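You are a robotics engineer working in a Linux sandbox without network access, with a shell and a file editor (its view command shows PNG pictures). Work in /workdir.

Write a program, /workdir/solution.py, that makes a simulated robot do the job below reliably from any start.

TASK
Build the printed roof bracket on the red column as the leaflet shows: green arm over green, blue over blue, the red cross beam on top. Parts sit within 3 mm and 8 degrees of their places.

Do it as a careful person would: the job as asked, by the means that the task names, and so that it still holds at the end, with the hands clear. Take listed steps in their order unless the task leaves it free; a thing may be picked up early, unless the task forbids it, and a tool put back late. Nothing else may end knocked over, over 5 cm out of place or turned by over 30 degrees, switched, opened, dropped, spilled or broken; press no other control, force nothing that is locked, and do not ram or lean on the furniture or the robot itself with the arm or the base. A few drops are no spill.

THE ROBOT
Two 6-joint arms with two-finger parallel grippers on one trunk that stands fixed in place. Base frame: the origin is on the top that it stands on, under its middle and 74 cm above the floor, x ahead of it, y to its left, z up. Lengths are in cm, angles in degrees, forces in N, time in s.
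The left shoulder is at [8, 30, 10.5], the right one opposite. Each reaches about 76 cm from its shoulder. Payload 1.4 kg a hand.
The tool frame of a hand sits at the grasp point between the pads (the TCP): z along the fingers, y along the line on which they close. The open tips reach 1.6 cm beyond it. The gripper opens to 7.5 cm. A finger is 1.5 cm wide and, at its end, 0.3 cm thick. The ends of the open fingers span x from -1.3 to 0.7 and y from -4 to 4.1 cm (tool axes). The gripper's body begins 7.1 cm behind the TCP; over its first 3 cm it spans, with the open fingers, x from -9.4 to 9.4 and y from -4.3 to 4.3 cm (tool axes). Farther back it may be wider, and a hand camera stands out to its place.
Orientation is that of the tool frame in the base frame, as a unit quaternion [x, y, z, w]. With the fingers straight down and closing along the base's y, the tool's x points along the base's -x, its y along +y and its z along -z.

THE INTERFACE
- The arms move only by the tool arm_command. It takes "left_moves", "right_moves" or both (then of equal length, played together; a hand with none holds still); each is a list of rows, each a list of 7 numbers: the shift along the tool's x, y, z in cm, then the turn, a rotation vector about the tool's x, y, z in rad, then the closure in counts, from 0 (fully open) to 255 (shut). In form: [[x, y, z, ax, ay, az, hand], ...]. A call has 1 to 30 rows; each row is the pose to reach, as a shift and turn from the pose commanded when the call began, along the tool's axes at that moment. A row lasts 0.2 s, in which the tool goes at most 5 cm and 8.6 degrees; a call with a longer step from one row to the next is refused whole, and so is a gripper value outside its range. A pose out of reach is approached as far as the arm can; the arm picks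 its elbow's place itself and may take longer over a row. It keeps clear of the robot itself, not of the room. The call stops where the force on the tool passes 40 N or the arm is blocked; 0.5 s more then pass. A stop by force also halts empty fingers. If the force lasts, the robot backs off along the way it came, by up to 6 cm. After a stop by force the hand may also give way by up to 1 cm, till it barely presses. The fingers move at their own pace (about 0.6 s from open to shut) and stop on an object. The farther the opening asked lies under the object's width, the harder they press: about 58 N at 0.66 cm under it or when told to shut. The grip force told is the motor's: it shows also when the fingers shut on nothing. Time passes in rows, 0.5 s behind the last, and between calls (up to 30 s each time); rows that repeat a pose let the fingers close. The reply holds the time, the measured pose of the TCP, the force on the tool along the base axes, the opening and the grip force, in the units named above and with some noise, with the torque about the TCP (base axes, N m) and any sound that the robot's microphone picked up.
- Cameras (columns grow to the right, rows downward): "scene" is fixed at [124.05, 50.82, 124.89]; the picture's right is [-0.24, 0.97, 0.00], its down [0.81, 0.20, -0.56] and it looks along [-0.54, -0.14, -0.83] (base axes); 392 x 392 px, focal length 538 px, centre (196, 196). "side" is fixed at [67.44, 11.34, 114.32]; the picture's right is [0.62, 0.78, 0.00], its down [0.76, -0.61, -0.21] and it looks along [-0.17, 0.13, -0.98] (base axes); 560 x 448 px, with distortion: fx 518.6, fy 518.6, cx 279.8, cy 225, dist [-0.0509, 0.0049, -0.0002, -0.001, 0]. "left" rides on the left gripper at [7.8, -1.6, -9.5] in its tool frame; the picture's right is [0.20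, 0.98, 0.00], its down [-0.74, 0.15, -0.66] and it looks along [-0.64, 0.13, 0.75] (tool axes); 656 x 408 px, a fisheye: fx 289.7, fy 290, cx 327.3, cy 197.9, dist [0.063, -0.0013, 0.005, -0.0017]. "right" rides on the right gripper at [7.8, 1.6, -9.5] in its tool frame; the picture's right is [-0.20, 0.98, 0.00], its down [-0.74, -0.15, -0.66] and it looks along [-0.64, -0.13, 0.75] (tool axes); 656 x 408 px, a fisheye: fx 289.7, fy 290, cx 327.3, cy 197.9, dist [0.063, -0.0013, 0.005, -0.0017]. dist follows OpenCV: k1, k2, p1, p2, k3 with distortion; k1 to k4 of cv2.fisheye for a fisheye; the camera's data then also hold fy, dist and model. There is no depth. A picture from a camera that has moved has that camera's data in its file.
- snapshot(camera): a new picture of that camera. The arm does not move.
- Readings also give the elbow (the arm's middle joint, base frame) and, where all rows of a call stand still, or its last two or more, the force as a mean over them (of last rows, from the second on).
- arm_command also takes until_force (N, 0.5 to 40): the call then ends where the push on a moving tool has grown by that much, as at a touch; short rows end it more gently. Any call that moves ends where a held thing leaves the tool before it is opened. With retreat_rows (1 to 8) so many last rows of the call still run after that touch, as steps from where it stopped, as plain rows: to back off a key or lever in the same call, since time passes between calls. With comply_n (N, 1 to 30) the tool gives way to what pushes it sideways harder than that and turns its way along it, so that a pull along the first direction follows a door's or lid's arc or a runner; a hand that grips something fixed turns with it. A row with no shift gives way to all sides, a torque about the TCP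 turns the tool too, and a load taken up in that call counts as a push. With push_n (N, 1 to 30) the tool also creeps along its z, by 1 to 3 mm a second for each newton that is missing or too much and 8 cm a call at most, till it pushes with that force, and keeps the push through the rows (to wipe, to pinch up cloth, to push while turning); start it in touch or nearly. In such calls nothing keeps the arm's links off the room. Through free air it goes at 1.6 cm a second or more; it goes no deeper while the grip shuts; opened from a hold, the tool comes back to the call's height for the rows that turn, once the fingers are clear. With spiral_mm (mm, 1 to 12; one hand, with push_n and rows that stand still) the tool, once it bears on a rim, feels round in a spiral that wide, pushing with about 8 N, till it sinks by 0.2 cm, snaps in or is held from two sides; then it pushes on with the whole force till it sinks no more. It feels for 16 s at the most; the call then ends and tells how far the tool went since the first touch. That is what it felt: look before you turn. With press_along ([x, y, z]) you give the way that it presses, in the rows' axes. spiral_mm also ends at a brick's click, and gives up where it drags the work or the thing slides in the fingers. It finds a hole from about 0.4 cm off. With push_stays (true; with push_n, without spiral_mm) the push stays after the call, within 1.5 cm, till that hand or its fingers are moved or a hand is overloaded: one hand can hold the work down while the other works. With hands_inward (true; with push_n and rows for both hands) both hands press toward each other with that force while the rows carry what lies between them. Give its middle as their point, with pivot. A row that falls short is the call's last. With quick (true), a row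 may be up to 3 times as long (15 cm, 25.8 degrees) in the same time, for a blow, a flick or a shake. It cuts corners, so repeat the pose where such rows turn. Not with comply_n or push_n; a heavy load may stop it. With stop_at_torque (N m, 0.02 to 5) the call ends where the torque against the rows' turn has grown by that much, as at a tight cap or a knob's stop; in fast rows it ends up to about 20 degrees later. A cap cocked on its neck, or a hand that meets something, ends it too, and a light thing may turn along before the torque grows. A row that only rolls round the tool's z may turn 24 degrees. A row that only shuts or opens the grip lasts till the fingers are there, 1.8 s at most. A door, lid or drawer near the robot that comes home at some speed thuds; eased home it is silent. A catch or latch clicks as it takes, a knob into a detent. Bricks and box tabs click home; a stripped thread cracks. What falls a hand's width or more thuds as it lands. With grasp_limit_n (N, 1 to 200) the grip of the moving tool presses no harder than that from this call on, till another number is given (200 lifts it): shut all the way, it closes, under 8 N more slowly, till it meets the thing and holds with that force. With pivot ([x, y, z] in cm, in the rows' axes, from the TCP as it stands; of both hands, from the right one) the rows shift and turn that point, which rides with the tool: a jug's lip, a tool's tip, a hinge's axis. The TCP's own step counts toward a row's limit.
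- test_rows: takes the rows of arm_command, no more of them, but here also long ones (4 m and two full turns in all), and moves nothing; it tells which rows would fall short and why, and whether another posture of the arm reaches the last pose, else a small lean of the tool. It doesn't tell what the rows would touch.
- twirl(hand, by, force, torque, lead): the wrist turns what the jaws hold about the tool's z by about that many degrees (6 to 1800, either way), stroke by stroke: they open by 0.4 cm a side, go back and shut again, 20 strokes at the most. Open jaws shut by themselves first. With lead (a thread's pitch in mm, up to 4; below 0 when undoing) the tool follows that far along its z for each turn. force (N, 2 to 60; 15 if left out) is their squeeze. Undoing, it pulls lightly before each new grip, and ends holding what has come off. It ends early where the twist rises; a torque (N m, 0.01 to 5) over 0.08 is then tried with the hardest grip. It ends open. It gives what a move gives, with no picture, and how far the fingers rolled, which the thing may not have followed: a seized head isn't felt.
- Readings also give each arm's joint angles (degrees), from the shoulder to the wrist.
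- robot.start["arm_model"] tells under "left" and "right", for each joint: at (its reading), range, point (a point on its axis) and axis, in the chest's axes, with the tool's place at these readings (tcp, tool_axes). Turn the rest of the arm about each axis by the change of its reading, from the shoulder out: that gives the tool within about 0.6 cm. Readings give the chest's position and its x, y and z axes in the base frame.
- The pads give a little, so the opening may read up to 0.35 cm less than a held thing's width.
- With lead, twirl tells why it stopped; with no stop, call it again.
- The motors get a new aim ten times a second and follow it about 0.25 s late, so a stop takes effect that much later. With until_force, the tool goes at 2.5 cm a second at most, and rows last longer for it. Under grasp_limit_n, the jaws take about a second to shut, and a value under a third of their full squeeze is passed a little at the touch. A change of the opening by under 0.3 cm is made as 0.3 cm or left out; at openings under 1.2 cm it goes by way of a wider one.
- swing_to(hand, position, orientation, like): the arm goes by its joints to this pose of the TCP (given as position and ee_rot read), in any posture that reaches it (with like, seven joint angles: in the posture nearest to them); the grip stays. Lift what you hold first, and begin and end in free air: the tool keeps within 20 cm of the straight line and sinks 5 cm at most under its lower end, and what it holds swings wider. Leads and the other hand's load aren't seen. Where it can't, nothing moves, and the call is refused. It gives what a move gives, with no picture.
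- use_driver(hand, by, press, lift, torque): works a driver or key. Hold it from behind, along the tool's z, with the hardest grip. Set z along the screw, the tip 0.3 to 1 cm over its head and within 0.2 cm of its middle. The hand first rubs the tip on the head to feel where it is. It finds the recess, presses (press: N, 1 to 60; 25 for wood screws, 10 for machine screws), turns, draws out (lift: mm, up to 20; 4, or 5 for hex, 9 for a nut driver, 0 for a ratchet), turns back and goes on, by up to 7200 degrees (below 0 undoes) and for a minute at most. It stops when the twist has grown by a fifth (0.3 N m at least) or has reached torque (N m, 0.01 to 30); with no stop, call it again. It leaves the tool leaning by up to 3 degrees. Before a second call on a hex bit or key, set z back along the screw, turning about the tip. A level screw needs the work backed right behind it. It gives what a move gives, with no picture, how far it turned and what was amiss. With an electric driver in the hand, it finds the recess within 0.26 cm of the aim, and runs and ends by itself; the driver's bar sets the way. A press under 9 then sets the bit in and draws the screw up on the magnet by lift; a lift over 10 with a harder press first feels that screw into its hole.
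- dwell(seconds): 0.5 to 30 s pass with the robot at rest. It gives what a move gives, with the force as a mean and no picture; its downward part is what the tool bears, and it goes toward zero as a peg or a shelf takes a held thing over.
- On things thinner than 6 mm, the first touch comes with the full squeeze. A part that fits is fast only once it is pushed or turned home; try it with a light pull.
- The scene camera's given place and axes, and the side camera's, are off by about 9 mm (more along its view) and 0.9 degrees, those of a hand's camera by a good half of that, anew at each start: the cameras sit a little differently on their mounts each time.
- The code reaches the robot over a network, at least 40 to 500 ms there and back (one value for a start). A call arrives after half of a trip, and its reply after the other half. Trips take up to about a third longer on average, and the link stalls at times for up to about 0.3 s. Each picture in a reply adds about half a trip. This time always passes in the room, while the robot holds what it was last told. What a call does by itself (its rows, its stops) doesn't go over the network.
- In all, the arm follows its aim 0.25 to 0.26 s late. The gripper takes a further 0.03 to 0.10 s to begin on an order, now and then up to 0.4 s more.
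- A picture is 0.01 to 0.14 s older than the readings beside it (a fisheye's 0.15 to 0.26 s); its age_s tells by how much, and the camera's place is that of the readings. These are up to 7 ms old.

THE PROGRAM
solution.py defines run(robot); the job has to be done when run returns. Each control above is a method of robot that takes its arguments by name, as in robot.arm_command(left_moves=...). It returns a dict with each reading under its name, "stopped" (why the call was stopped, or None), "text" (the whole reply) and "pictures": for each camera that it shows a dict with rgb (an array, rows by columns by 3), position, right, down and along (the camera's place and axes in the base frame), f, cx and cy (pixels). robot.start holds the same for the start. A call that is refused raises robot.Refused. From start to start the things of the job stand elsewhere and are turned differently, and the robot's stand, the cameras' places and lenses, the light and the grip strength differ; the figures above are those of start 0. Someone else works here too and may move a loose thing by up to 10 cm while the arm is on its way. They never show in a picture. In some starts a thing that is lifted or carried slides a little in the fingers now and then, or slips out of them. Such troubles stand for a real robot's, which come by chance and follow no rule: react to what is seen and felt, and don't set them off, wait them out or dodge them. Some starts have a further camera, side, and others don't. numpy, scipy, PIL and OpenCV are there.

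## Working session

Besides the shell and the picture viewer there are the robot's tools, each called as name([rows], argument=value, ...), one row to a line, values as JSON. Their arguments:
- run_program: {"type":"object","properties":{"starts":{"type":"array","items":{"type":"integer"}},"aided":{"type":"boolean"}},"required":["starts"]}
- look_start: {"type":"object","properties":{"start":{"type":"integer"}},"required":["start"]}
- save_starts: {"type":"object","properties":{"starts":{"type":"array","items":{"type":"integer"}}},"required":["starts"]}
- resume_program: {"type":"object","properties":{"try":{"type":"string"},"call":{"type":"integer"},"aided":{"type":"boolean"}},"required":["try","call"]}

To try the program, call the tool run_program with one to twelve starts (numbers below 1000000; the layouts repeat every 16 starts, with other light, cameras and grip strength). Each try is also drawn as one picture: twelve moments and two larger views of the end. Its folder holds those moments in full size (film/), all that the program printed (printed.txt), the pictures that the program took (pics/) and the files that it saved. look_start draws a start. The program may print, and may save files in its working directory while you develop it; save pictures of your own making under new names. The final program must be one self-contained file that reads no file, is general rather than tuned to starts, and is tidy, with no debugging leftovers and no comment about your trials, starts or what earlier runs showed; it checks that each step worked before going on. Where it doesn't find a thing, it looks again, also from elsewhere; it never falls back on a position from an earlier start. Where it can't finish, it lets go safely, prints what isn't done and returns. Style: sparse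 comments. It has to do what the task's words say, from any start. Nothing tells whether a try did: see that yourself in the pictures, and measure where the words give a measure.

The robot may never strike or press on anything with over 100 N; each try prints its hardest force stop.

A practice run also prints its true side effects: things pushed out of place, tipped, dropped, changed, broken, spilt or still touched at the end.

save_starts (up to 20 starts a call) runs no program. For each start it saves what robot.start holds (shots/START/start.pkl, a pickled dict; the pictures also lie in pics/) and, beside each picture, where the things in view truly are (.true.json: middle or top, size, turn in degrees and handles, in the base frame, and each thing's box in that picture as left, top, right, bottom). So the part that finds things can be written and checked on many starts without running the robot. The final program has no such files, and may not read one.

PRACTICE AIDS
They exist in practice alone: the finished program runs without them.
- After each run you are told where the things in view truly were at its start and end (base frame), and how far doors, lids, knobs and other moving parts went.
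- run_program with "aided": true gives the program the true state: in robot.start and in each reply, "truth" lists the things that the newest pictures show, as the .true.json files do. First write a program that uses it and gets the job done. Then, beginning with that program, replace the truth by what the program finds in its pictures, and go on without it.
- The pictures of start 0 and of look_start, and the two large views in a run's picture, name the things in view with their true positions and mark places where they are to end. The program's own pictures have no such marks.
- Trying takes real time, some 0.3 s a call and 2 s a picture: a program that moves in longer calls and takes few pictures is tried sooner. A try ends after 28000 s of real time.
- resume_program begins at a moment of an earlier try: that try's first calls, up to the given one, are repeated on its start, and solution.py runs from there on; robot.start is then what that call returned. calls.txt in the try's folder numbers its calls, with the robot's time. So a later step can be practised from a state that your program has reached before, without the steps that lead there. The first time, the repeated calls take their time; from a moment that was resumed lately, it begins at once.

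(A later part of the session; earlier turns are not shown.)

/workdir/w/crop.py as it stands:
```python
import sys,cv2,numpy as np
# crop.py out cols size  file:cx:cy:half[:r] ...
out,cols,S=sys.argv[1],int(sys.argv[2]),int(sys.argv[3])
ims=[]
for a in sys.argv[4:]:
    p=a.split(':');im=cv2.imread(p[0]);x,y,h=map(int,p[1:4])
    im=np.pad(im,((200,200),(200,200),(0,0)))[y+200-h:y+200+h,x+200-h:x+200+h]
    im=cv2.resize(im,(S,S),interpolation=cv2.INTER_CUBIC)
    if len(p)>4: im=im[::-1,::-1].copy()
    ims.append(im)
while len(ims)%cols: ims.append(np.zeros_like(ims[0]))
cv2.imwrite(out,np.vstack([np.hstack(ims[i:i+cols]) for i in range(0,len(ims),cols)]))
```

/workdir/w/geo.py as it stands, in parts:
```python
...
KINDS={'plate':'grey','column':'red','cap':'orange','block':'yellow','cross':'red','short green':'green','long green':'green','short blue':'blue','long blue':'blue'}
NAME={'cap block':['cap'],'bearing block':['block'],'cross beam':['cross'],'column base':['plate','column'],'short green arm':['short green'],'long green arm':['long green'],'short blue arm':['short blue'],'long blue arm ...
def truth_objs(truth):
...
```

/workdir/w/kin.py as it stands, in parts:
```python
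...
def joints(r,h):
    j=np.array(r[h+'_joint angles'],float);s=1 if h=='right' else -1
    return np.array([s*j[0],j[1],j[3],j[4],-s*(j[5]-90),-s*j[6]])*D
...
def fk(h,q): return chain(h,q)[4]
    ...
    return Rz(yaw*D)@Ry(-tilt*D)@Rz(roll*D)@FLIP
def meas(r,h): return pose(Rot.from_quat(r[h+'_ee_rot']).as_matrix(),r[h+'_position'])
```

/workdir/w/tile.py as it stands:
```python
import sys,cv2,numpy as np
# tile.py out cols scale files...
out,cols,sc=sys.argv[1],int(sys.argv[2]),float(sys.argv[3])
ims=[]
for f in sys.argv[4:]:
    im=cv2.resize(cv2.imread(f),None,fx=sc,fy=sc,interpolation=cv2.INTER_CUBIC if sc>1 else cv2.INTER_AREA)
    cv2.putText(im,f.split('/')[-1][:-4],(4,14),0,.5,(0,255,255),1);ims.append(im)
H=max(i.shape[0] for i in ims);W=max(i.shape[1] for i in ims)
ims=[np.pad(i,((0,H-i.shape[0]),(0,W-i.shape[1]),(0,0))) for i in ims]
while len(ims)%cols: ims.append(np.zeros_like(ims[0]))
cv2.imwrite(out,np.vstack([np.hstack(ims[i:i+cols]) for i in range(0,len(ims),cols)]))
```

View /workdir/w/a.png

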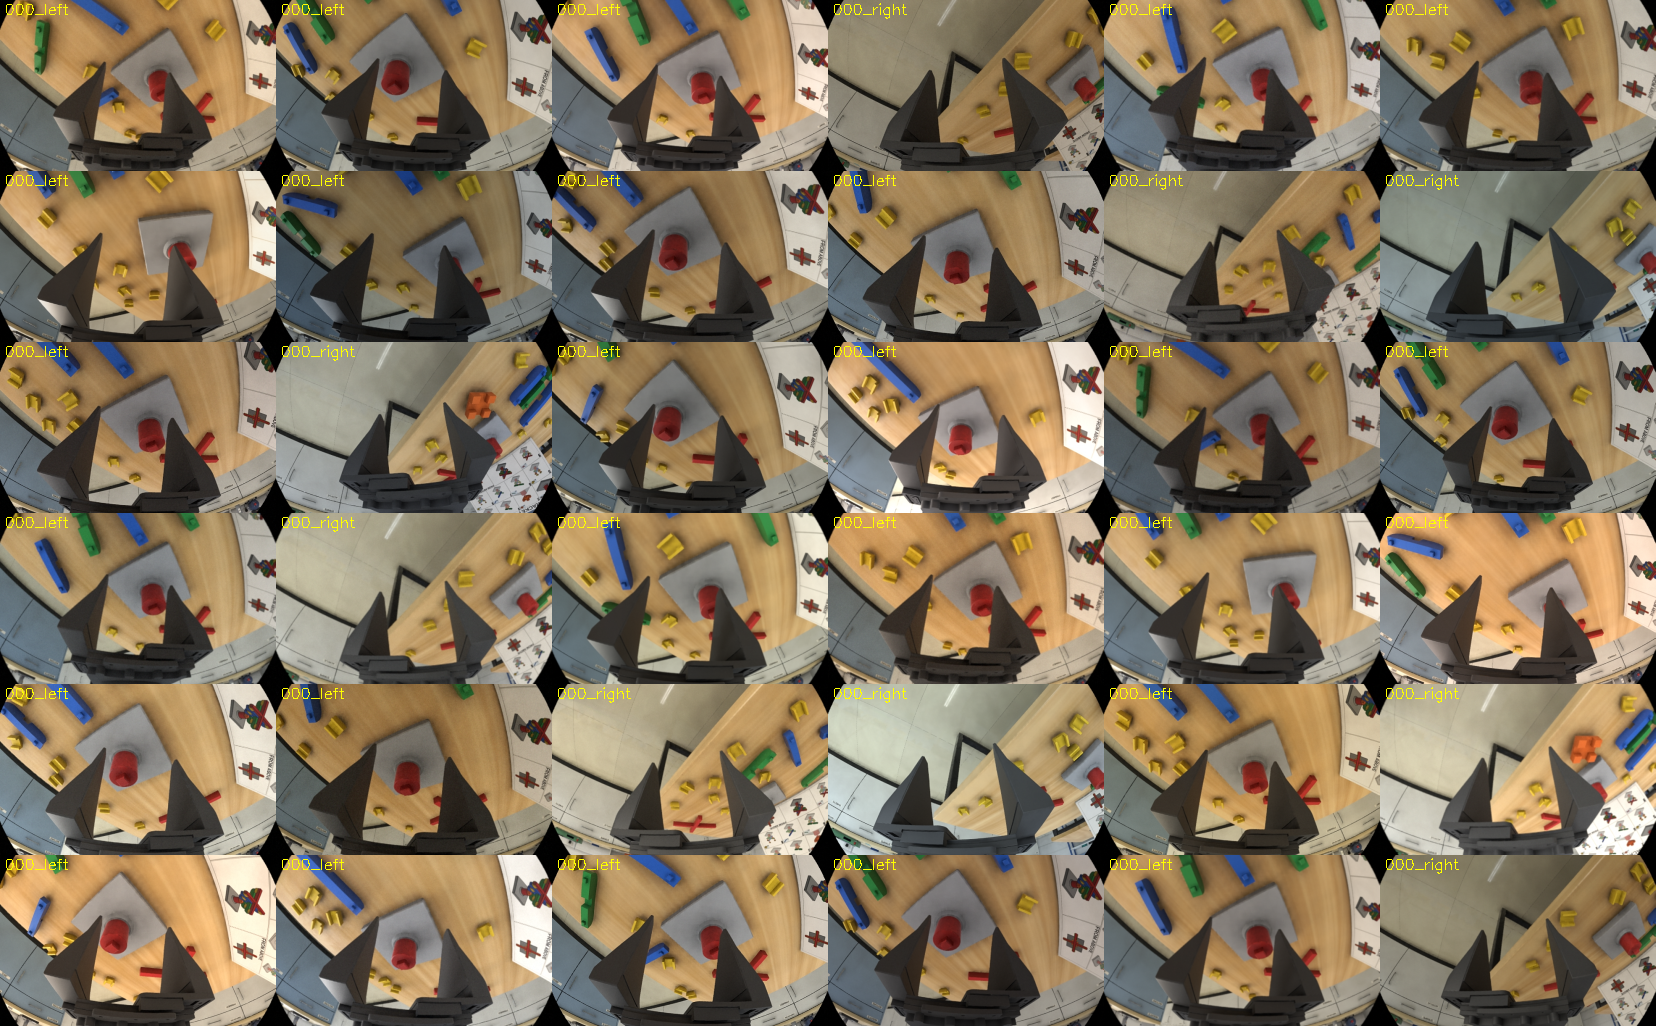

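```bash
cd /workdir && cat > w/col.py <<'E'
import numpy as np,cv2,pickle
np.set_printoptions(precision=2,suppress=True,linewidth=170)
def wood(rgb):
    h,s,v=cv2.split(cv2.cvtColor(rgb.astype(np.float32)/255,cv2.COLOR_RGB2HSV))
    m=(h>20)&(h<45)&(s>.33)&(s<.72)&(v>.3)
    return np.median(rgb[m],0),m.mean()
Hs=np.zeros((2,100,360));W=[]
for i in range(36):
    h='right' if i%16 in(3,10,11,13) else 'left'
    d=pickle.load(open(f'shots/{i}/start.pkl','rb'))
    for k,c in enumerate((h,'scene')):
        rgb=d['pictures'][c]['rgb'];w,f=wood(rgb);W.append(np.r_[w[0],w[1:]/w[0],f])
        im=cv2.GaussianBlur(rgb.astype(np.float32),(0,0),.7)*(np.array([185,140,92])/w).astype(np.float32)/255
        hh,s,v=cv2.split(cv2.cvtColor(im,cv2.COLOR_RGB2HSV));m=v>.2
        Hs[k]+=np.histogram2d(s[m],(hh[m]+40)%360,bins=(100,360),range=((0,1),(0,360)))[0]
W=np.array(W)
for k in(0,1): print(W[k::2].min(0),W[k::2].mean(0),W[k::2].max(0))
im=np.vstack([cv2.applyColorMap((np.log1p(H[:,:290])/np.log1p(H.max())*255).astype(np.uint8),cv2.COLORMAP_TURBO) for H in Hs])
im=cv2.resize(im,None,fx=5,fy=4,interpolation=cv2.INTER_NEAREST)
for x in range(-40,250,10): cv2.line(im,((x+40)*5,0),((x+40)*5,800),(255,255,255),1);cv2.putText(im,str(x),((x+40)*5,12),0,.4,(255,255,255))
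for y in range(0,200,10): cv2.line(im,(0,y*4),(1450,y*4),(200,200,200),1);cv2.putText(im,str(y%100),(0,y*4+12),0,.4,(255,255,255))
cv2.imwrite('w/a.png',im)
E
python3 w/col.py
```

```text
[122.     0.74   0.44   0.15] [174.69   0.8    0.52   0.35] [225.     0.88   0.62   0.44]
[121.     0.73   0.46   0.3 ] [179.75   0.8    0.52   0.4 ] [223.     0.86   0.6    0.52]
```

View /workdir/w/a.png

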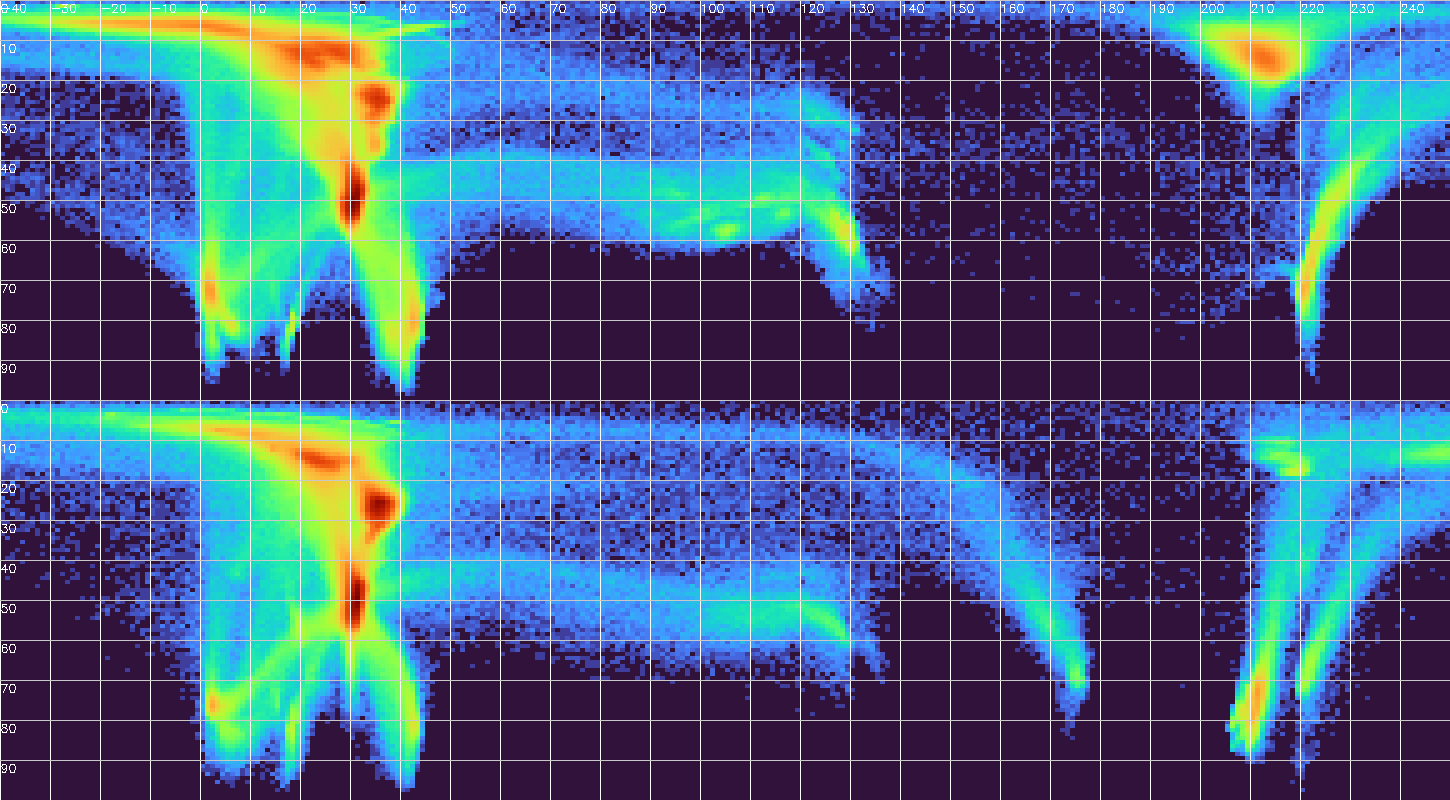

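```bash
cd /workdir && python3 - <<'E'
import numpy as np,cv2,glob
np.set_printoptions(precision=2,suppress=True,linewidth=170)
def wood(rgb):
    h,s,v=cv2.split(cv2.cvtColor(rgb.astype(np.float32)/255,cv2.COLOR_RGB2HSV))
    m=(h>20)&(h<45)&(s>.33)&(s<.72)&(v>.3)
    return np.median(rgb[m],0),m.mean()
W=[]
for f in sorted(glob.glob('runs/00[67]_start0/pics/*left.png')):
    rgb=cv2.imread(f)[:,:,::-1];w,fr=wood(rgb);W.append(np.r_[w[0],w[1:]/w[0],fr,rgb[372:380,300:340].reshape(-1,3).mean(0)])
W=np.array(W);print(W.min(0),W.mean(0),W.max(0),W.std(0),sep='\n')
E
python3 w/tile.py w/a.png 5 .5 $(ls runs/007_start0/pics/*left.png | sed -n 2,21p)
```

```text
[129.     0.75   0.45   0.01  25.41  21.3   17.7 ]
[171.77   0.77   0.47   0.35  43.23  39.67  35.82]
[202.     0.84   0.58   0.52  59.13  54.61  49.68]
[14.93  0.02  0.03  0.13  7.12  6.97  6.75]
```

View /workdir/w/a.png

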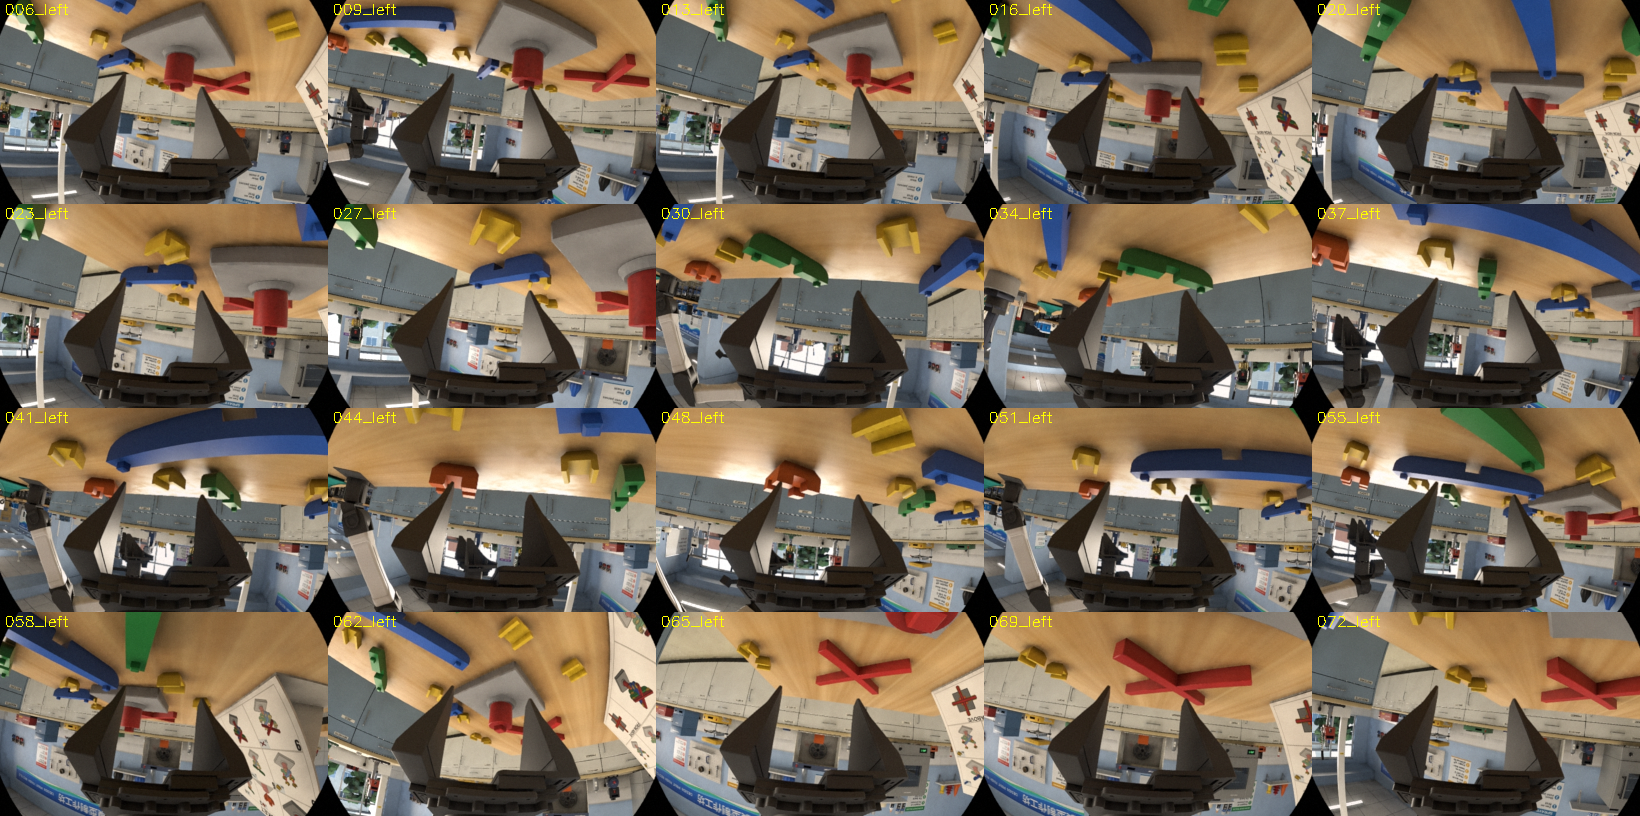

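```bash
cd /workdir && P=runs/007_start0/pics; python3 w/crop.py w/a.png 3 420 $P/034_left.png:375:135:45:r $P/051_left.png:497:118:45:r $P/055_left.png:322:120:45:r
```

```text
(no output)
```

View /workdir/w/a.png

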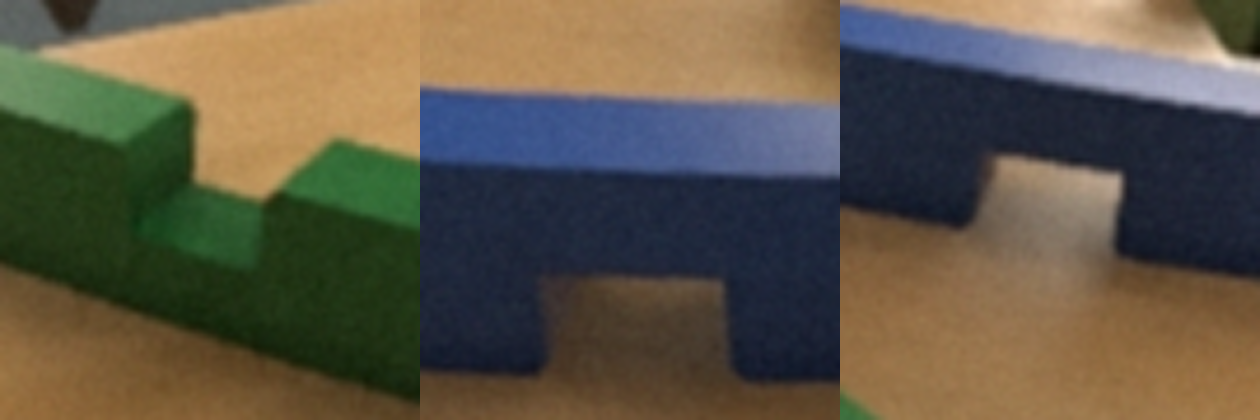

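```bash
cd /workdir
cat > s/a_geometry.py <<'E'
"""Builds the printed roof bracket on the column with one arm and its hand camera.

Lengths are in cm, angles in radians, poses are 4 x 4 matrices. The table top is z = 0.
"""
import heapq
import itertools
from collections import namedtuple

import cv2
import numpy as np
from scipy.spatial import ConvexHull
from scipy.spatial.transform import Rotation

DEG = np.pi / 180
X, Y, Z = 0, 1, 2
norm = np.linalg.norm


class Trouble(Exception):
    pass


# ---------------------------------------------------------------- poses

def shift(x=0., y=0., z=0.):
    T = np.tile(np.eye(4), np.broadcast(x, y, z).shape + (1, 1))
    T[..., 0, 3], T[..., 1, 3], T[..., 2, 3] = x, y, z
    return T


def turn(axis, angle):
    T = np.tile(np.eye(4), np.shape(angle) + (1, 1))
    i, j = (axis + 1) % 3, (axis + 2) % 3
    T[..., i, i] = T[..., j, j] = np.cos(angle)
    T[..., j, i] = np.sin(angle)
    T[..., i, j] = -T[..., j, i]
    return T


def pose(rotation, position):
    T = shift(*position)
    T[:3, :3] = rotation
    return T


def inv(T):
    return np.linalg.inv(T)


def exp(twist):
    return pose(Rotation.from_rotvec(twist[3:]).as_matrix(), twist[:3])


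def log(T):
    return np.concatenate([T[..., :3, 3], Rotation.from_matrix(T[..., :3, :3]).as_rotvec()], -1)


def adjoint(T):
    R = T[:3, :3]
    return np.block([[R, np.cross(T[:3, 3], R.T).T], [np.zeros((3, 3)), R]])


def apply(T, points):
    return points @ np.swapaxes(T[..., :3, :3], -1, -2) + T[..., None, :3, 3]


def unit(v):
    return v / (norm(v, axis=-1, keepdims=True) + 1e-12)


def heading(T):
    return np.arctan2(T[1, 0], T[0, 0])


def distance(A, B):
    return norm(A[..., :3, 3] - B[..., :3, 3], axis=-1)


# ---------------------------------------------------------------- the arm

FOOT = {'left': np.array([6., 30., 10.5]), 'right': np.array([6., -30., 10.5])}
UPPER, FORE, FORE_RISE, WRIST = 26.403, 24.497, 6.002, 7.401
STRAIGHT = np.arctan2(FORE_RISE, FORE)
DOWN = turn(Y, np.pi)
FLANGE = shift(-4.4, 0, -16.63) @ DOWN
LOWEST = np.array([-148, -88, 2, -88, -88, -118]) * DEG
HIGHEST = np.array([148, 118, 175, 88, 88, 118]) * DEG


def links(hand, q):
    upper = shift(*FOOT[hand]) @ turn(Z, q[..., 0]) @ shift(2) @ turn(Y, q[..., 1])
    fore = upper @ shift(z=UPPER) @ turn(Y, q[..., 2] - np.pi / 2)
    wrist = fore @ shift(FORE, 0, FORE_RISE) @ turn(Y, q[..., 3] - np.pi / 2)
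    tool = wrist @ shift(z=-WRIST) @ turn(X, q[..., 4]) @ turn(Z, q[..., 5]) @ FLANGE
    return upper, fore, wrist, tool


def joints_for(hand, T):
    """Joint angles for tool poses, and how far (cm) each lies beyond the stretched arm."""
    T = T @ inv(FLANGE)
    w = T[..., :3, 3] - FOOT[hand]
    swivel = np.arctan2(w[..., 1], w[..., 0])
    M = turn(Z, -swivel) @ T
    pitch = np.arctan2(M[..., 0, 2], M[..., 2, 2])
    r = np.hypot(w[..., 0], w[..., 1]) - 2 + WRIST * np.sin(pitch)
    z = w[..., 2] + WRIST * np.cos(pitch)
    fore = np.hypot(FORE, FORE_RISE)
    bend = np.arccos(np.clip((r * r + z * z - UPPER ** 2 - fore ** 2) / (2 * UPPER * fore), -1, 1))
    shoulder = np.arctan2(r, z) - np.arctan2(fore * np.sin(bend), UPPER + fore * np.cos(bend))
    elbow = bend + STRAIGHT
    q = [swivel, shoulder, elbow, pitch + np.pi - shoulder - elbow,
         -np.arcsin(np.clip(M[..., 1, 2], -1, 1)), np.arctan2(M[..., 1, 0], M[..., 1, 1])]
    return np.stack(q, -1), np.hypot(r, z) - UPPER - fore


def gravity_load(hand, q):
    """The weight's torque on joints 2 to 6, each in parts of its usual size."""
    upper, fore, wrist, tool = links(hand, q)
    grip = tool @ shift(-4.4, 0, -9)
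    roll = wrist @ shift(z=-WRIST)
    masses = [(1.4, upper @ shift(z=UPPER / 2)), (1., fore @ shift(FORE / 2, 0, 3)), (.47, wrist), (.4, roll),
              (.5, grip), (.1, tool @ shift(6, 0, -9))]
    axes = [(upper, Y, 0, 50), (fore, Y, 1, 50), (wrist, Y, 3, 10), (roll, X, 4, 5), (grip, Z, 5, 2)]
    return np.stack([sum(m * np.cross(A[..., :3, k], T[..., :3, 3] - A[..., :3, 3])[..., 2] for m, T in masses[first:])
                     / usual for A, k, first, usual in axes], -1)


def read_pose(reply, hand):
    return pose(Rotation.from_quat(reply[hand + '_ee_rot']).as_matrix(), reply[hand + '_position'])


def read_joints(reply, hand):
    """The joint readings, made finer with the reading of the tool's place."""
    a, side = np.array(reply[hand + '_joint angles'], float), 1 if hand == 'right' else -1
    q = np.array([side * a[0], a[1], a[3], a[4], -side * (a[5] - 90), -side * a[6]]) * DEG
    p = links(hand, q + np.vstack([np.zeros(6), 1e-5 * np.eye(6)]))[3][:, :3, 3]
    J = (p[1:] - p[0]).T / 1e-5
    return q + J.T @ np.linalg.solve(J @ J.T + 200 * np.eye(3), np.array(reply[hand + '_position']) - p[0])


# ---------------------------------------------------------------- shapes

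OTHER, RED, ORANGE, YELLOW, GREEN, BLUE, GREY, DARK, WOOD = range(9)


class Shape:
    """A union of convex pieces, with samples along its edges."""

    def __init__(self, colour, pieces, step=.12):
        self.colour, self.pieces, self.step = colour, pieces, step
        planes, samples = [], []
        for v in pieces:
            hull = ConvexHull(v)
            eq = hull.equations
            planes.append(eq[np.unique(eq.round(4) + 0., axis=0, return_index=True)[1]])
            for f, k in np.ndindex(*hull.neighbors.shape):
                g = hull.neighbors[f, k]
                if g > f and eq[f, :3] @ eq[g, :3] < .9999:
                    a, b = v[np.delete(hull.simplices[f], k)]
                    n = max(1, int(norm(b - a) / step))
                    along = a + (np.arange(n)[:, None] + .5) / n * (b - a)
                    samples.append(np.c_[along, np.tile(np.r_[unit(b - a), eq[f, :3], eq[g, :3]], (n, 1))])
        self.planes = np.vstack(planes)
        self.first = np.cumsum([0] + [len(p) for p in planes])[:-1]
        self.corners = np.vstack(pieces)
        s = np.vstack(samples)
        across = .02 * unit(s[:, 6:9] - s[:, 9:])
        s = s[(self.distance(s[:, :3] + across) > 1e-4) & (self.distance(s[:, :3] - across) > 1e-4)]
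        self.points, self.tangents, self.faces1, self.faces2 = np.split(s, 4, axis=1)
        self.low, self.high = self.corners.min(0), self.corners.max(0)
        self.centre = (self.low + self.high) / 2
        self.radius = norm(self.corners - self.centre, axis=1).max()

    def distance(self, points):
        return np.maximum.reduceat(points @ self.planes[:, :3].T + self.planes[:, 3], self.first, axis=1).min(1)

    def cast(self, origin, rays):
        depth = np.full(len(rays), np.inf)
        w = self.centre - origin
        near = np.flatnonzero(w @ w - (rays @ w) ** 2 < self.radius ** 2)
        if len(near):
            slope = rays[near] @ self.planes[:, :3].T
            slope[np.abs(slope) < 1e-9] = 1e-9
            t = -(self.planes[:, :3] @ origin + self.planes[:, 3]) / slope
            enter = np.maximum.reduceat(np.where(slope < 0, t, -np.inf), self.first, axis=1)
            leave = np.minimum.reduceat(np.where(slope > 0, t, np.inf), self.first, axis=1)
            depth[near] = np.where((enter < leave) & (enter > 0), enter, np.inf).min(1)
        return depth


def box(xs, ys, zs):
    return np.array(list(itertools.product(xs, ys, zs)), float)


def tiers(*levels, x=0.):
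    return np.vstack([box((x - half, x + half), (-half, half), [z]) for half, z in levels])


def discs(*levels, sides=32):
    angles = np.arange(sides) * 2 * np.pi / sides
    return np.vstack([np.c_[r * np.cos(angles), r * np.sin(angles), np.full(sides, z)] for r, z in levels])


def bar(profile, half):
    return np.array([[x, y, z] for x, z in profile for y in (-half, half)], float)


def around(piece, quarters):
    return [apply(turn(Z, k * np.pi / 2), piece) for k in quarters]


def arm_shape(colour, half):
    end = [(half - 1.85, 0), (half - .48, .52), (half, 1.29), (half, 2.41)]
    if colour == GREEN:
        notch, middle = [(.95, 0), (.95, 2.26), (1.1, 2.41)], (0, 1.2)
    else:
        notch, middle = [(1.1, 0), (.95, .15), (.95, 2.41)], (1.2, 2.41)
    peg = tiers((.4, 2.41), (.4, 3.), (.3, 3.1), x=half - 1.4)
    return Shape(colour, around(bar(notch + end, .9), (0, 2)) + around(peg, (0, 2))
                 + [box((-.95, .95), (-.9, .9), middle)])


CAP_EAR = np.vstack([box((.94, 2.8), (.94, 2.8), (1.8, 2.8)), box((1.14, 2.8), (1.14, 2.8), [3.])])
BLOCK_WALL = bar([(.94, 1.21), (1.5, 1.21), (1.5, 2.1), (1.1, 2.1), (.94, 1.94)], 1.5)
SHAPES = {
    'base': [Shape(GREY, [tiers((7, 0), (7, 2.), (6.8, 2.2)), discs((2.9, 2.2), (2.4, 2.7), sides=16)]),
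             Shape(RED, [discs((2.19, 2.7), (2.19, 7.2)), tiers((.8, 7.2), (.8, 8.13), (.68, 8.25))])],
    'cap': [Shape(ORANGE, [tiers((2.1, 0), (2.8, 1.22), (2.8, 1.8))] + around(CAP_EAR, range(4)))],
    'block': [Shape(YELLOW, [tiers((1.03, 0), (1.5, .83), (1.5, 1.21))] + around(BLOCK_WALL, (1, 3)))],
    'short green arm': [arm_shape(GREEN, 6.2)],
    'short blue arm': [arm_shape(BLUE, 6.2)],
    'long green arm': [arm_shape(GREEN, 10.2)],
    'long blue arm': [arm_shape(BLUE, 10.2)],
    'cross beam': [Shape(RED, around(box((-10.8, 10.8), (-.87, .87), (0, 2)), (0, 1)))],
}
COUNT = {kind: 8 if kind == 'block' else 1 for kind in SHAPES}
FOLDS = {kind: 4 if kind in ('base', 'cap', 'cross beam') else 2 for kind in SHAPES}

# The leaflet's steps: what goes where on the base, how deep it sinks in, and on which earlier places it rests.
Place = namedtuple('Place', 'kind pose depth supports')
QUARTER = [turn(Z, k * np.pi / 2) for k in range(4)]
PLACES = ([Place('cap', shift(z=7.2), 1.05, ()),
           Place('short green arm', shift(z=9.), 1.2, (0,)),
           Place('short blue arm', QUARTER[1] @ shift(z=9.), 2.4, (0, 1))]
          + [Place('block', QUARTER[k] @ shift(4.8, 0, 11.4), .7, (1 + k % 2,)) for k in range(4)]
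          + [Place('long green arm', shift(z=12.6), .9, (3, 4, 5, 6)),
             Place('long blue arm', QUARTER[1] @ shift(z=12.6), 2.4, (4, 6, 7))]
          + [Place('block', QUARTER[k] @ shift(8.8, 0, 15.), .7, (7 + k % 2,)) for k in range(4)]
          + [Place('cross beam', shift(z=16.2), .9, (9, 10, 11, 12))])

# The leaflet leans back from its lower edge, which runs along its x.
LEAFLET_LEAN = turn(X, -27 * DEG)
LEAFLET = Shape(GREY, [np.vstack([apply(LEAFLET_LEAN, box((-21, 21), (0, .3), (0, 29.7))),
                                  box((-21, 21), [19.3], [0])])], step=2)

# A finger by its sections in the tool frame: z, front x, back x, inner y, outer y in front, outer y behind.
FINGER_SECTIONS = np.array([[1.6, .54, -.5, -.08, .19, .19], [1.45, .52, -.76, -.07, .28, .28],
                            [0, .43, -2.31, .01, .55, .5], [-2, .52, -4.05, .12, 1.08, .9],
                            [-4.3, .5, -6.13, .25, 2.1, 1.6]])


def finger_shape(side):
    rings = [np.array([[front, side * inner, z], [back, side * inner, z], [front, side * a, z], [back, side * b, z]])
             for z, front, back, inner, a, b in FINGER_SECTIONS]
    return Shape(DARK, [np.vstack(pair) for pair in zip(rings, rings[1:])])


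FINGERS = {side: finger_shape(side) for side in (-1, 1)}
PALM = Shape(OTHER, [box((-9.8, 1.2), (-6.8, 6.8), (-8, -3.7))], step=2)


def rests(kind):
    """The ways in which a part can lie on a flat top, upright first."""
    tilts = [np.eye(4), turn(X, np.pi), turn(X, np.pi / 2), turn(Y, np.pi / 2)]
    count = {'base': 1, 'cross beam': 1, 'cap': 3, 'block': 4}.get(kind, 3)
    shape = SHAPES[kind][0]
    poses = [T @ shift(*-shape.centre) for T in tilts[:count]]
    return [shift(z=-apply(T, shape.corners)[:, 2].min()) @ T for T in poses]


E
cat > w/g1.py <<'E'
import sys,time;t=time.time()
exec(open('/workdir/s/a_geometry.py').read());print(time.time()-t)
import kin,pickle
q=np.array([.3,.4,1.2,1.,.3,-.5]);print(np.abs(links('left',q)[3]-kin.fk('left',q)).max(),joints_for('left',kin.fk('left',q)),gravity_load('left',q))
d=pickle.load(open('../shots/0/start.pkl','rb'));q=read_joints(d,'left');print(q/DEG,links('left',q)[3][:3,3],d['left_position'])
for k,v in SHAPES.items(): print(k,[len(s.points) for s in v],[len(s.planes) for s in v])
T=exp(np.array([1,2,3,.3,.2,.5]));x=np.random.randn(6)*1e-4;print(log(T@exp(x)@inv(T))*1e4,adjoint(T)@x*1e4)
for s in range(0,36,5):
    d=pickle.load(open(f'../shots/{s}/start.pkl','rb'))
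    for h in('left','right'):
        p=d['pictures'][h];C=inv(read_pose(d,h))@pose(np.array([p['right'],p['down'],p['along']]).T,p['position']);print(s,h,log(C).round(3),end=' | ')
    print()
print({k:v for k,v in p.items() if k!='rgb'})
E
cd w && python3 g1.py
```

```text
0.44576478004455566
7.105427357601002e-15 (array([ 0.3,  0.4,  1.2,  1. ,  0.3, -0.5]), np.float64(-5.827296065981386)) [-1.72777682 -1.07590991 -0.52117587  0.31348842  0.24407393]
[-0.2813919  25.67698111 74.90318237 80.42172285 -0.19087548  0.39755639] [39.80266348 29.74805458 11.74757646] [39.8, 29.75, 11.75]
base [1644, 1504] [28, 44]
cap [944] [42]
block [460] [24]
short green arm [792] [44]
short blue arm [792] [44]
long green arm [1060] [44]
long blue arm [1064] [44]
cross beam [1568] [12]
[ 0.45232297  5.28395096 -3.46216202  0.88159358 -1.93914293 -1.77417932] [ 0.45157203  5.28398911 -3.46257685  0.88159358 -1.93914293 -1.77417932]
0 left [ 7.757 -1.794 -9.558 -0.599 -0.49   1.303] | 0 right [ 7.907  1.644 -9.443 -0.516 -0.633  1.689] | 
5 left [ 7.743 -1.799 -9.61  -0.598 -0.489  1.305] | 5 right [ 7.919  1.663 -9.425 -0.514 -0.636  1.69 ] | 
10 left [ 7.733 -1.809 -9.6   -0.599 -0.486  1.306] | 10 right [ 7.894  1.646 -9.447 -0.514 -0.631  1.691] | 
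15 left [ 7.743 -1.829 -9.57  -0.599 -0.49   1.303] | 15 right [ 7.912  1.654 -9.44  -0.515 -0.635  1.688] | 
20 left [ 7.723 -1.829 -9.59  -0.599 -0.488  1.303] | 20 right [ 7.914  1.664 -9.436 -0.514 -0.633  1.69 ] | 
25 left [ 7.751 -1.818 -9.551 -0.602 -0.489  1.304] | 25 right [ 7.897  1.668 -9.456 -0.515 -0.635  1.689] | 
30 left [ 7.759 -1.834 -9.594 -0.598 -0.486  1.303] | 30 right [ 7.911  1.668 -9.477 -0.513 -0.633  1.69 ] | 
35 left [ 7.733 -1.809 -9.61  -0.598 -0.486  1.304] | 35 right [ 7.902  1.686 -9.469 -0.512 -0.633  1.689] | 
{'position': array([ 10.92, -61.  ,  21.37]), 'right': array([ 0.2031,  0.9791, -0.0111]), 'down': array([ 0.7366, -0.1453,  0.6605]), 'along': array([ 0.6451, -0.1424, -0.7508]), 'f': 289.7, 'cx': 327.3, 'cy': 197.9, 'fy': 290.0, 'dist': array([ 0.063 , -0.0013,  0.005 , -0.0017]), 'model': 'fisheye', 'age_s': 0.223}
```

```bash
cd /workdir && cat > s/b_vision.py <<'E'
# ---------------------------------------------------------------- pictures

WOOD_COLOUR = np.array([185, 140, 92], np.float32)
TINTS = np.array([[0, 0, 0], [.68, .17, .15], [.62, .26, .12], [.5, .41, .09], [.2, .56, .24], [.16, .28, .56],
                  [.36, .33, .31], [.36, .33, .31]], np.float32)
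TINT_RANGE = np.array([0, .27, .2, .12, .27, .27, .09, 1])
CELL = .25
Body = namedtuple('Body', 'shape T part')
Edges = namedtuple('Edges', 'body rays normals depths')


def hsv(image):
    return cv2.split(cv2.cvtColor(image.astype(np.float32) / 255, cv2.COLOR_RGB2HSV))


def white_balance(picture):
    h, s, v = hsv(picture['rgb'])
    wood = (h > 20) & (h < 45) & (s > .33) & (s < .72) & (v > .3)
    return (WOOD_COLOUR / np.median(picture['rgb'][wood], 0) if wood.mean() > .02 else np.ones(3)).astype(np.float32)


def camera_pose(picture):
    axes = np.array([picture['right'], picture['down'], picture['along']]).T
    return pose(Rotation.from_matrix(axes).as_matrix(), picture['position'])


class View:
    """One picture. Points and rays are given in the camera's frame."""

    def __init__(self, picture, gain):
        self.lens, self.f = picture, picture['f']
        self.image = picture['rgb'].astype(np.float32) * gain
        h, s, v = hsv(cv2.GaussianBlur(self.image, (0, 0), .7))
        self.labels = np.zeros(h.shape, np.uint8)
        self.labels[s < .3] = GREY
        self.labels[(h > 24) & (h < 36) & (s >= .33)] = WOOD
        self.labels[(v < .4) & (s < .45)] = DARK
        for colour, low, high, vivid in ((RED, -14, 11, .5), (ORANGE, 11, 23, .64), (YELLOW, 34.5, 55, .62),
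                                         (YELLOW, 39, 55, .45), (GREEN, 65, 150, .3), (BLUE, 214, 260, .28)):
            self.labels[((h - low) % 360 < high - low) & (s > vivid) & (v > .08)] = colour
        self.white = (s < .22) & (v > .55)
        black = cv2.morphologyEx((picture['rgb'].max(2) < 9).astype(np.uint8), cv2.MORPH_OPEN, np.ones((5, 5)))
        self.valid = cv2.erode(1 - black, np.ones((7, 7)), borderValue=0)

    def project(self, P):
        lens, k = self.lens, self.lens.get('dist')
        if lens.get('model') == 'fisheye':
            r = np.hypot(P[..., 0], P[..., 1]) + 1e-9
            angle = np.minimum(np.arctan2(r, P[..., 2]), 1.5)
            scale = angle * np.polyval([k[3], k[2], k[1], k[0], 1], angle ** 2) / r
        else:
            scale = 1 / np.maximum(P[..., 2], 1e-3)
            if k is not None:
                scale = scale * (1 + k[0] * np.minimum((P[..., 0] ** 2 + P[..., 1] ** 2) * scale ** 2, 2))
        return np.stack([self.f * scale * P[..., 0] + lens['cx'],
                         lens.get('fy', self.f) * scale * P[..., 1] + lens['cy']], -1).astype(np.float32)

    def sample(self, layer, P, smooth=False):
        uv = self.project(P if P.ndim == 3 else P[:, None])
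        values = cv2.remap(layer, uv, None, cv2.INTER_LINEAR if smooth else cv2.INTER_NEAREST)
        return values if P.ndim == 3 else values[:, 0]

    def across(self, layer, edges, pixels, smooth=False):
        steps = np.atleast_2d(pixels)[..., None] / self.f
        return self.sample(layer, edges.rays[:, None] + steps * edges.normals[:, None], smooth)

    def contour(self, body):
        shape, T = body.shape, body.T
        sight = shape.points - inv(T)[:3, 3]
        rim = np.flatnonzero((sight * shape.faces1).sum(1) * (sight * shape.faces2).sum(1) < 0)
        P = apply(T, shape.points[rim])
        rays, depths = unit(P), norm(P, axis=1)
        normals = np.cross(shape.tangents[rim] @ T[:3, :3].T, rays)
        length = norm(normals, axis=1) * shape.step * self.f / depths
        outward = (shape.faces1[rim] + shape.faces2[rim]) @ T[:3, :3].T
        normals = unit(normals) * np.sign((normals * outward).sum(1))[:, None]
        keep = np.diff(np.floor(np.cumsum(np.minimum(1, length / 3))), prepend=0) > 0
        keep &= self.sample(self.valid, P) > 0
        return rays[keep], normals[keep], depths[keep]

    def outline(self, bodies, which):
        """Where the given bodies should show a clear border against something of another colour."""
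        found = [(np.full(len(c[0]), i),) + c for i in which for c in [self.contour(bodies[i])]]
        edges = Edges(*map(np.concatenate, zip(*found)))
        rays = edges.rays[:, None] + np.array([-3, -.5, .5, 3])[:, None] / self.f * edges.normals[:, None]
        depth, hit = (a.reshape(-1, 4) for a in trace(bodies, unit(rays).reshape(-1, 3)))
        colours = np.array([b.shape.colour for b in bodies] + [WOOD])
        seen, own = colours[hit], colours[edges.body]
        clear = ((hit[:, 1] == edges.body) & (seen[:, 0] == own) & (seen[:, 2] != own) & (seen[:, 3] == seen[:, 2])
                 & (depth[:, 2] > edges.depths - .05) & (depth[:, 3] > edges.depths - .3))
        return Edges(*(a[clear] for a in edges)), own[clear]

    def rough_border(self, edges, colours, reach):
        """Pixels from each edge sample to the nearest end of its colour."""
        steps = np.arange(-reach.max() - 4, reach.max() + 4.1)
        inside = self.across(self.labels, edges, steps) == colours[:, None]
        total = np.cumsum(np.c_[np.zeros(len(inside)), inside], 1)
        at = np.arange(4, len(steps) - 4)
        drop = (2 * total[:, at] - total[:, at - 3] - total[:, at + 3]) / 3
        offset = steps[at] - .5
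        best = (drop - .25 * np.abs(offset) / reach[:, None] - 9 * (np.abs(offset) > reach[:, None])).argmax(1)
        return offset[best], drop[np.arange(len(best)), best] > .6

    def fine_border(self, edges, colours, reach):
        """The same to a fraction of a pixel, in linear light and without regard to shading."""
        steps = np.arange(-reach - 3, reach + 3.1, .5)
        rgb = self.across(self.image, edges, steps, True)
        finger, each = colours == DARK, np.arange(len(colours))
        strange = norm((rgb + 2) / (rgb.sum(2, keepdims=True) + 6) - TINTS[colours][:, None], axis=2)
        strange[finger] = .1 * np.log(rgb[finger].max(2) + 5)
        at = np.arange(6, len(steps) - 6)
        rise = (strange[:, at + 2] + strange[:, at + 3] - strange[:, at - 2] - strange[:, at - 3]) / 2
        best = (rise * (1 - .3 * (steps[at] / (reach + .5)) ** 2)).argmax(1)
        found = (rise[each, best] > .035) & (strange[each, at[best] - 5] < TINT_RANGE[colours])
        offset = first = steps[at[best]]
        for _ in range(3):
            light = 255 * (self.across(self.image, edges, offset[:, None] + np.arange(-2.5, 2.6, .5), True) / 255) ** 2.2
            inner = light[:, :2].mean(1)
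            change = light[:, -2:].mean(1) - inner
            shade = unit(inner + 1e-3) * ~finger[:, None]
            axis = unit(change - .9 * shade * (change * shade).sum(1, keepdims=True))
            contrast = (change * axis).sum(1) + 1e-6
            share = ((light[:, 2:-2] - inner[:, None]) * axis[:, None]).sum(2) / contrast[:, None]
            offset = offset + np.clip((.5 - share).sum(1) / 2, -1, 1)
        return offset, found & (contrast > 4) & (np.abs(offset - first) < 1.5)


def trace(bodies, rays):
    depth, hit = np.full(len(rays), np.inf), np.full(len(rays), -1)
    for i, body in enumerate(bodies):
        d = body.shape.cast(inv(body.T)[:3, 3], rays @ body.T[:3, :3])
        nearer = d < depth
        depth[nearer], hit[nearer] = d[nearer], i
    return depth, hit


def grid(centre, half, z, cell=CELL):
    steps = np.arange(-half, half + 1) * cell
    return np.stack(np.broadcast_arrays(centre[0] + steps, centre[1] + steps[:, None], z), -1)


def grow(mask, cells):
    return cv2.dilate(mask.astype(np.uint8), cv2.getStructuringElement(cv2.MORPH_ELLIPSE, (2 * cells + 1,) * 2)) > 0


class TopView:
    """A picture laid out on a level plane, in which parts are found by their outlines."""

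    def __init__(self, view, camera, bodies, centre, reach, floor=0.):
        self.eye, self.floor = camera[:3, 3], floor
        self.points = grid(centre, int(reach / CELL), floor + 1)
        self.local = apply(inv(camera), self.points)
        self.labels = view.sample(view.labels, self.local)
        steep = self.eye[2] - floor - 1 > .27 * norm(self.local, axis=2)
        self.valid = (view.sample(view.valid, self.local) > 0) & steep
        self.bodies, self.camera = list(bodies), camera

    def covered(self, where):
        """What of the given cells lies behind things that are known already."""
        mask = np.zeros(self.valid.shape, bool)
        depth = trace(self.bodies, unit(self.local[where]))[0]
        mask[where] = depth * unit(self.points[where] - self.eye)[:, 2] + self.eye[2] < np.inf
        mask[where] = np.isfinite(depth)
        return mask

    def shadow(self, shape, T, centre, half):
        mask = np.zeros((2 * half + 1,) * 2, np.uint8)
        for piece in shape.pieces:
            sight = apply(T, piece) - self.eye
            flat = self.eye[:2] + sight[:, :2] * (self.floor + 1 - self.eye[2]) / np.minimum(sight[:, 2:], -1)
            corners = np.round(((flat - centre[:2]) / CELL + half) * 16).astype(np.int32)
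            cv2.fillConvexPoly(mask, cv2.convexHull(corners), 1, shift=4)
        return mask

    def match(self, kind, tumbled, blob):
        """The pose of a part of this kind that best covers the blob, its score, and whether it shows whole."""
        shapes, cells = SHAPES[kind], np.argwhere(blob)
        row, col = cells.mean(0).round().astype(int)
        centre = self.points[row, col]
        slant = norm(centre[:2] - self.eye[:2]) / (self.eye[2] - centre[2])
        half = int((shapes[0].radius * 1.15 + (9 if kind == 'base' else 2.5) * slant + 1) / CELL)
        play = int(min(np.ptp(cells, axis=0).max() / 2 + 6, 40))
        size = half + play
        near = np.zeros_like(blob)
        near[max(0, row - size):row + size + 1, max(0, col - size):col + size + 1] = True

        def cut(layer):
            return np.pad(layer, size)[row:row + 2 * size + 1, col:col + 2 * size + 1]

        labels, known = cut(self.labels), cut(self.covered(near & self.valid))
        unknown = known | ~cut(self.valid)
        worth = [np.where(unknown, .05 - .3 * known, np.where(labels == s.colour, 1, -.8)).astype(np.float32)
                 * (.2 if s.colour == GREY else 1) for s in shapes]
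        best = -np.inf, None, None
        for i, rest in enumerate(rests(kind)[:None if tumbled else 1]):
            step = 10 if shapes[0].radius < 5 else 4
            for yaw in np.arange(0, 360 / (FOLDS[kind] if i < 2 else 1), step) * DEG:
                T = shift(centre[0], centre[1], self.floor) @ turn(Z, yaw) @ rest
                masks = [self.shadow(s, T, centre, half) for s in shapes]
                masks[0] = masks[0] > sum(masks[1:])
                score = sum(cv2.matchTemplate(w, m.astype(np.float32), cv2.TM_CCORR) for w, m in zip(worth, masks))
                r, c = np.unravel_index(score.argmax(), score.shape)
                if score[r, c] > best[0]:
                    best = score[r, c], shift((c - play) * CELL, (r - play) * CELL) @ T
        score, T = best
        masks = [self.shadow(s, T, centre, size) > 0 for s in shapes]
        whole, masks[0] = np.any(masks, 0), masks[0] > sum(masks[1:])
        ring = grow(whole, 4) & ~grow(whole, 2) & ~unknown
        filled = min((labels[m & ~unknown] == s.colour).sum() / (m & ~unknown).sum().clip(1) for s, m in zip(shapes, masks))
        on_table = np.isin(labels[ring], (WOOD, RED, ORANGE, YELLOW, GREEN, BLUE)).sum() >= .5 * ring.sum()
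        return score, T, filled > .6 and unknown[whole].mean() < .15 and (on_table or self.floor > 0)

    def find(self, region, tumbled=()):
        """Parts that the known things don't account for."""
        found = []
        for colour in (RED, ORANGE, GREEN, BLUE, YELLOW):
            kinds = [k for k, shapes in SHAPES.items() if shapes[-1].colour == colour]
            left = (self.labels == colour) & self.valid
            left &= ~grow(self.covered(left), 3)
            for _ in range(12):
                count, index, stats, _ = cv2.connectedComponentsWithStats(left.astype(np.uint8))
                if count < 2 or stats[1:, 4].max() * CELL ** 2 < (4 if colour == YELLOW else 11):
                    break
                blob = index == 1 + stats[1:, 4].argmax()
                if region(self.points[blob].mean(0)):
                    (_, T, whole), kind = max(((self.match(k, k in tumbled, blob), k) for k in kinds),
                                              key=lambda m: m[0][0])
                    if whole:
                        found.append((kind, T))
                        self.bodies += [Body(s, inv(self.camera) @ T, None) for s in SHAPES[kind]]
                        blob = grow(self.covered(blob), 3) if self.covered(blob).any() else blob
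                left &= ~blob
        return found


E
python3 - <<'E'
import re
s=open('/workdir/s/b_vision.py').read()
s=s.replace("""        depth = trace(self.bodies, unit(self.local[where]))[0]
        mask[where] = depth * unit(self.points[where] - self.eye)[:, 2] + self.eye[2] < np.inf
        mask[where] = np.isfinite(depth)
""","""        mask[where] = trace(self.bodies, unit(self.local[where]))[1] >= 0
""")
open('/workdir/s/b_vision.py','w').write(s)
E
cat > w/v1.py <<'E'
import sys,time,pickle,json
for m in 'a_geometry','b_vision': exec(open(f'/workdir/s/{m}.py').read())
NAME={'cap block':'cap','bearing block':'block','column base':'base'}
for s in range(0,36):
    d=pickle.load(open(f'../shots/{s}/start.pkl','rb'));p=d['pictures']['scene'];t=time.time()
    v=View(p,white_balance(p));top=TopView(v,camera_pose(p),[],(35,0),80)
    f=top.find(lambda p:min(norm(p[:2]-F[:2]) for F in FOOT.values())<82 and p[0]>-8)
    tr=json.load(open(f'../shots/{s}/pics/000_scene.true.json'))['things']
    e=[min([norm(T[:2,3]-x['centre'][:2]) for x in tr if NAME.get(x['name'],x['name'])==k]+[99]) for k,T in f]
    print(s,len(f),len(tr)-1,round(time.time()-t,1),round(np.median([T[1,3] for k,T in f])),[(k,T[:2,3].round().tolist()) for (k,T),x in zip(f,e) if x>6])
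E
cd w && python3 v1.py
```

```text
0 13 15 0.7 23 [('short blue arm', [29.0, 15.0])]
1 14 15 1.0 16 [('short green arm', [34.0, 20.0])]
2 13 15 0.8 20 []
3 15 15 1.2 -32 []
4 14 15 1.0 29 [('short green arm', [30.0, 40.0])]
5 13 15 0.9 24 []
6 14 15 0.9 25 []
7 12 15 0.7 22 []
8 14 15 0.9 12 []
9 15 15 0.9 20 []
10 14 14 0.8 -44 []
11 14 15 0.9 -37 []
12 14 15 0.9 20 []
13 14 14 0.8 -38 []
14 14 15 0.9 17 [('cap', [20.0, -0.0])]
15 14 15 0.9 12 []
16 15 15 0.9 21 [('short green arm', [20.0, 19.0])]
17 13 15 0.8 15 []
18 14 15 0.8 22 []
19 15 15 1.0 -33 []
20 14 15 0.8 26 [('short green arm', [28.0, 41.0]), ('short blue arm', [22.0, 21.0])]
21 12 15 0.9 26 []
22 14 15 0.8 23 []
23 13 15 0.9 19 []
24 15 15 0.9 10 [('cap', [24.0, -2.0]), ('short green arm', [22.0, 14.0]), ('long blue arm', [38.0, 12.0]), ('block', [36.0, 22.0])]
25 13 15 0.9 14 []
26 13 14 1.0 -46 []
27 14 15 0.9 -36 []
28 15 15 0.9 19 [('short green arm', [18.0, 23.0])]
29 15 14 1.0 -36 []
30 15 15 0.9 14 [('short green arm', [15.0, 17.0]), ('short blue arm', [20.0, 16.0])]
31 14 15 0.8 15 []
32 14 15 0.9 27 []
33 14 15 0.7 13 [('short green arm', [24.0, 14.0])]
34 15 15 0.9 24 [('short green arm', [28.0, 31.0]), ('short blue arm', [33.0, 24.0])]
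35 15 15 0.8 -36 []
```

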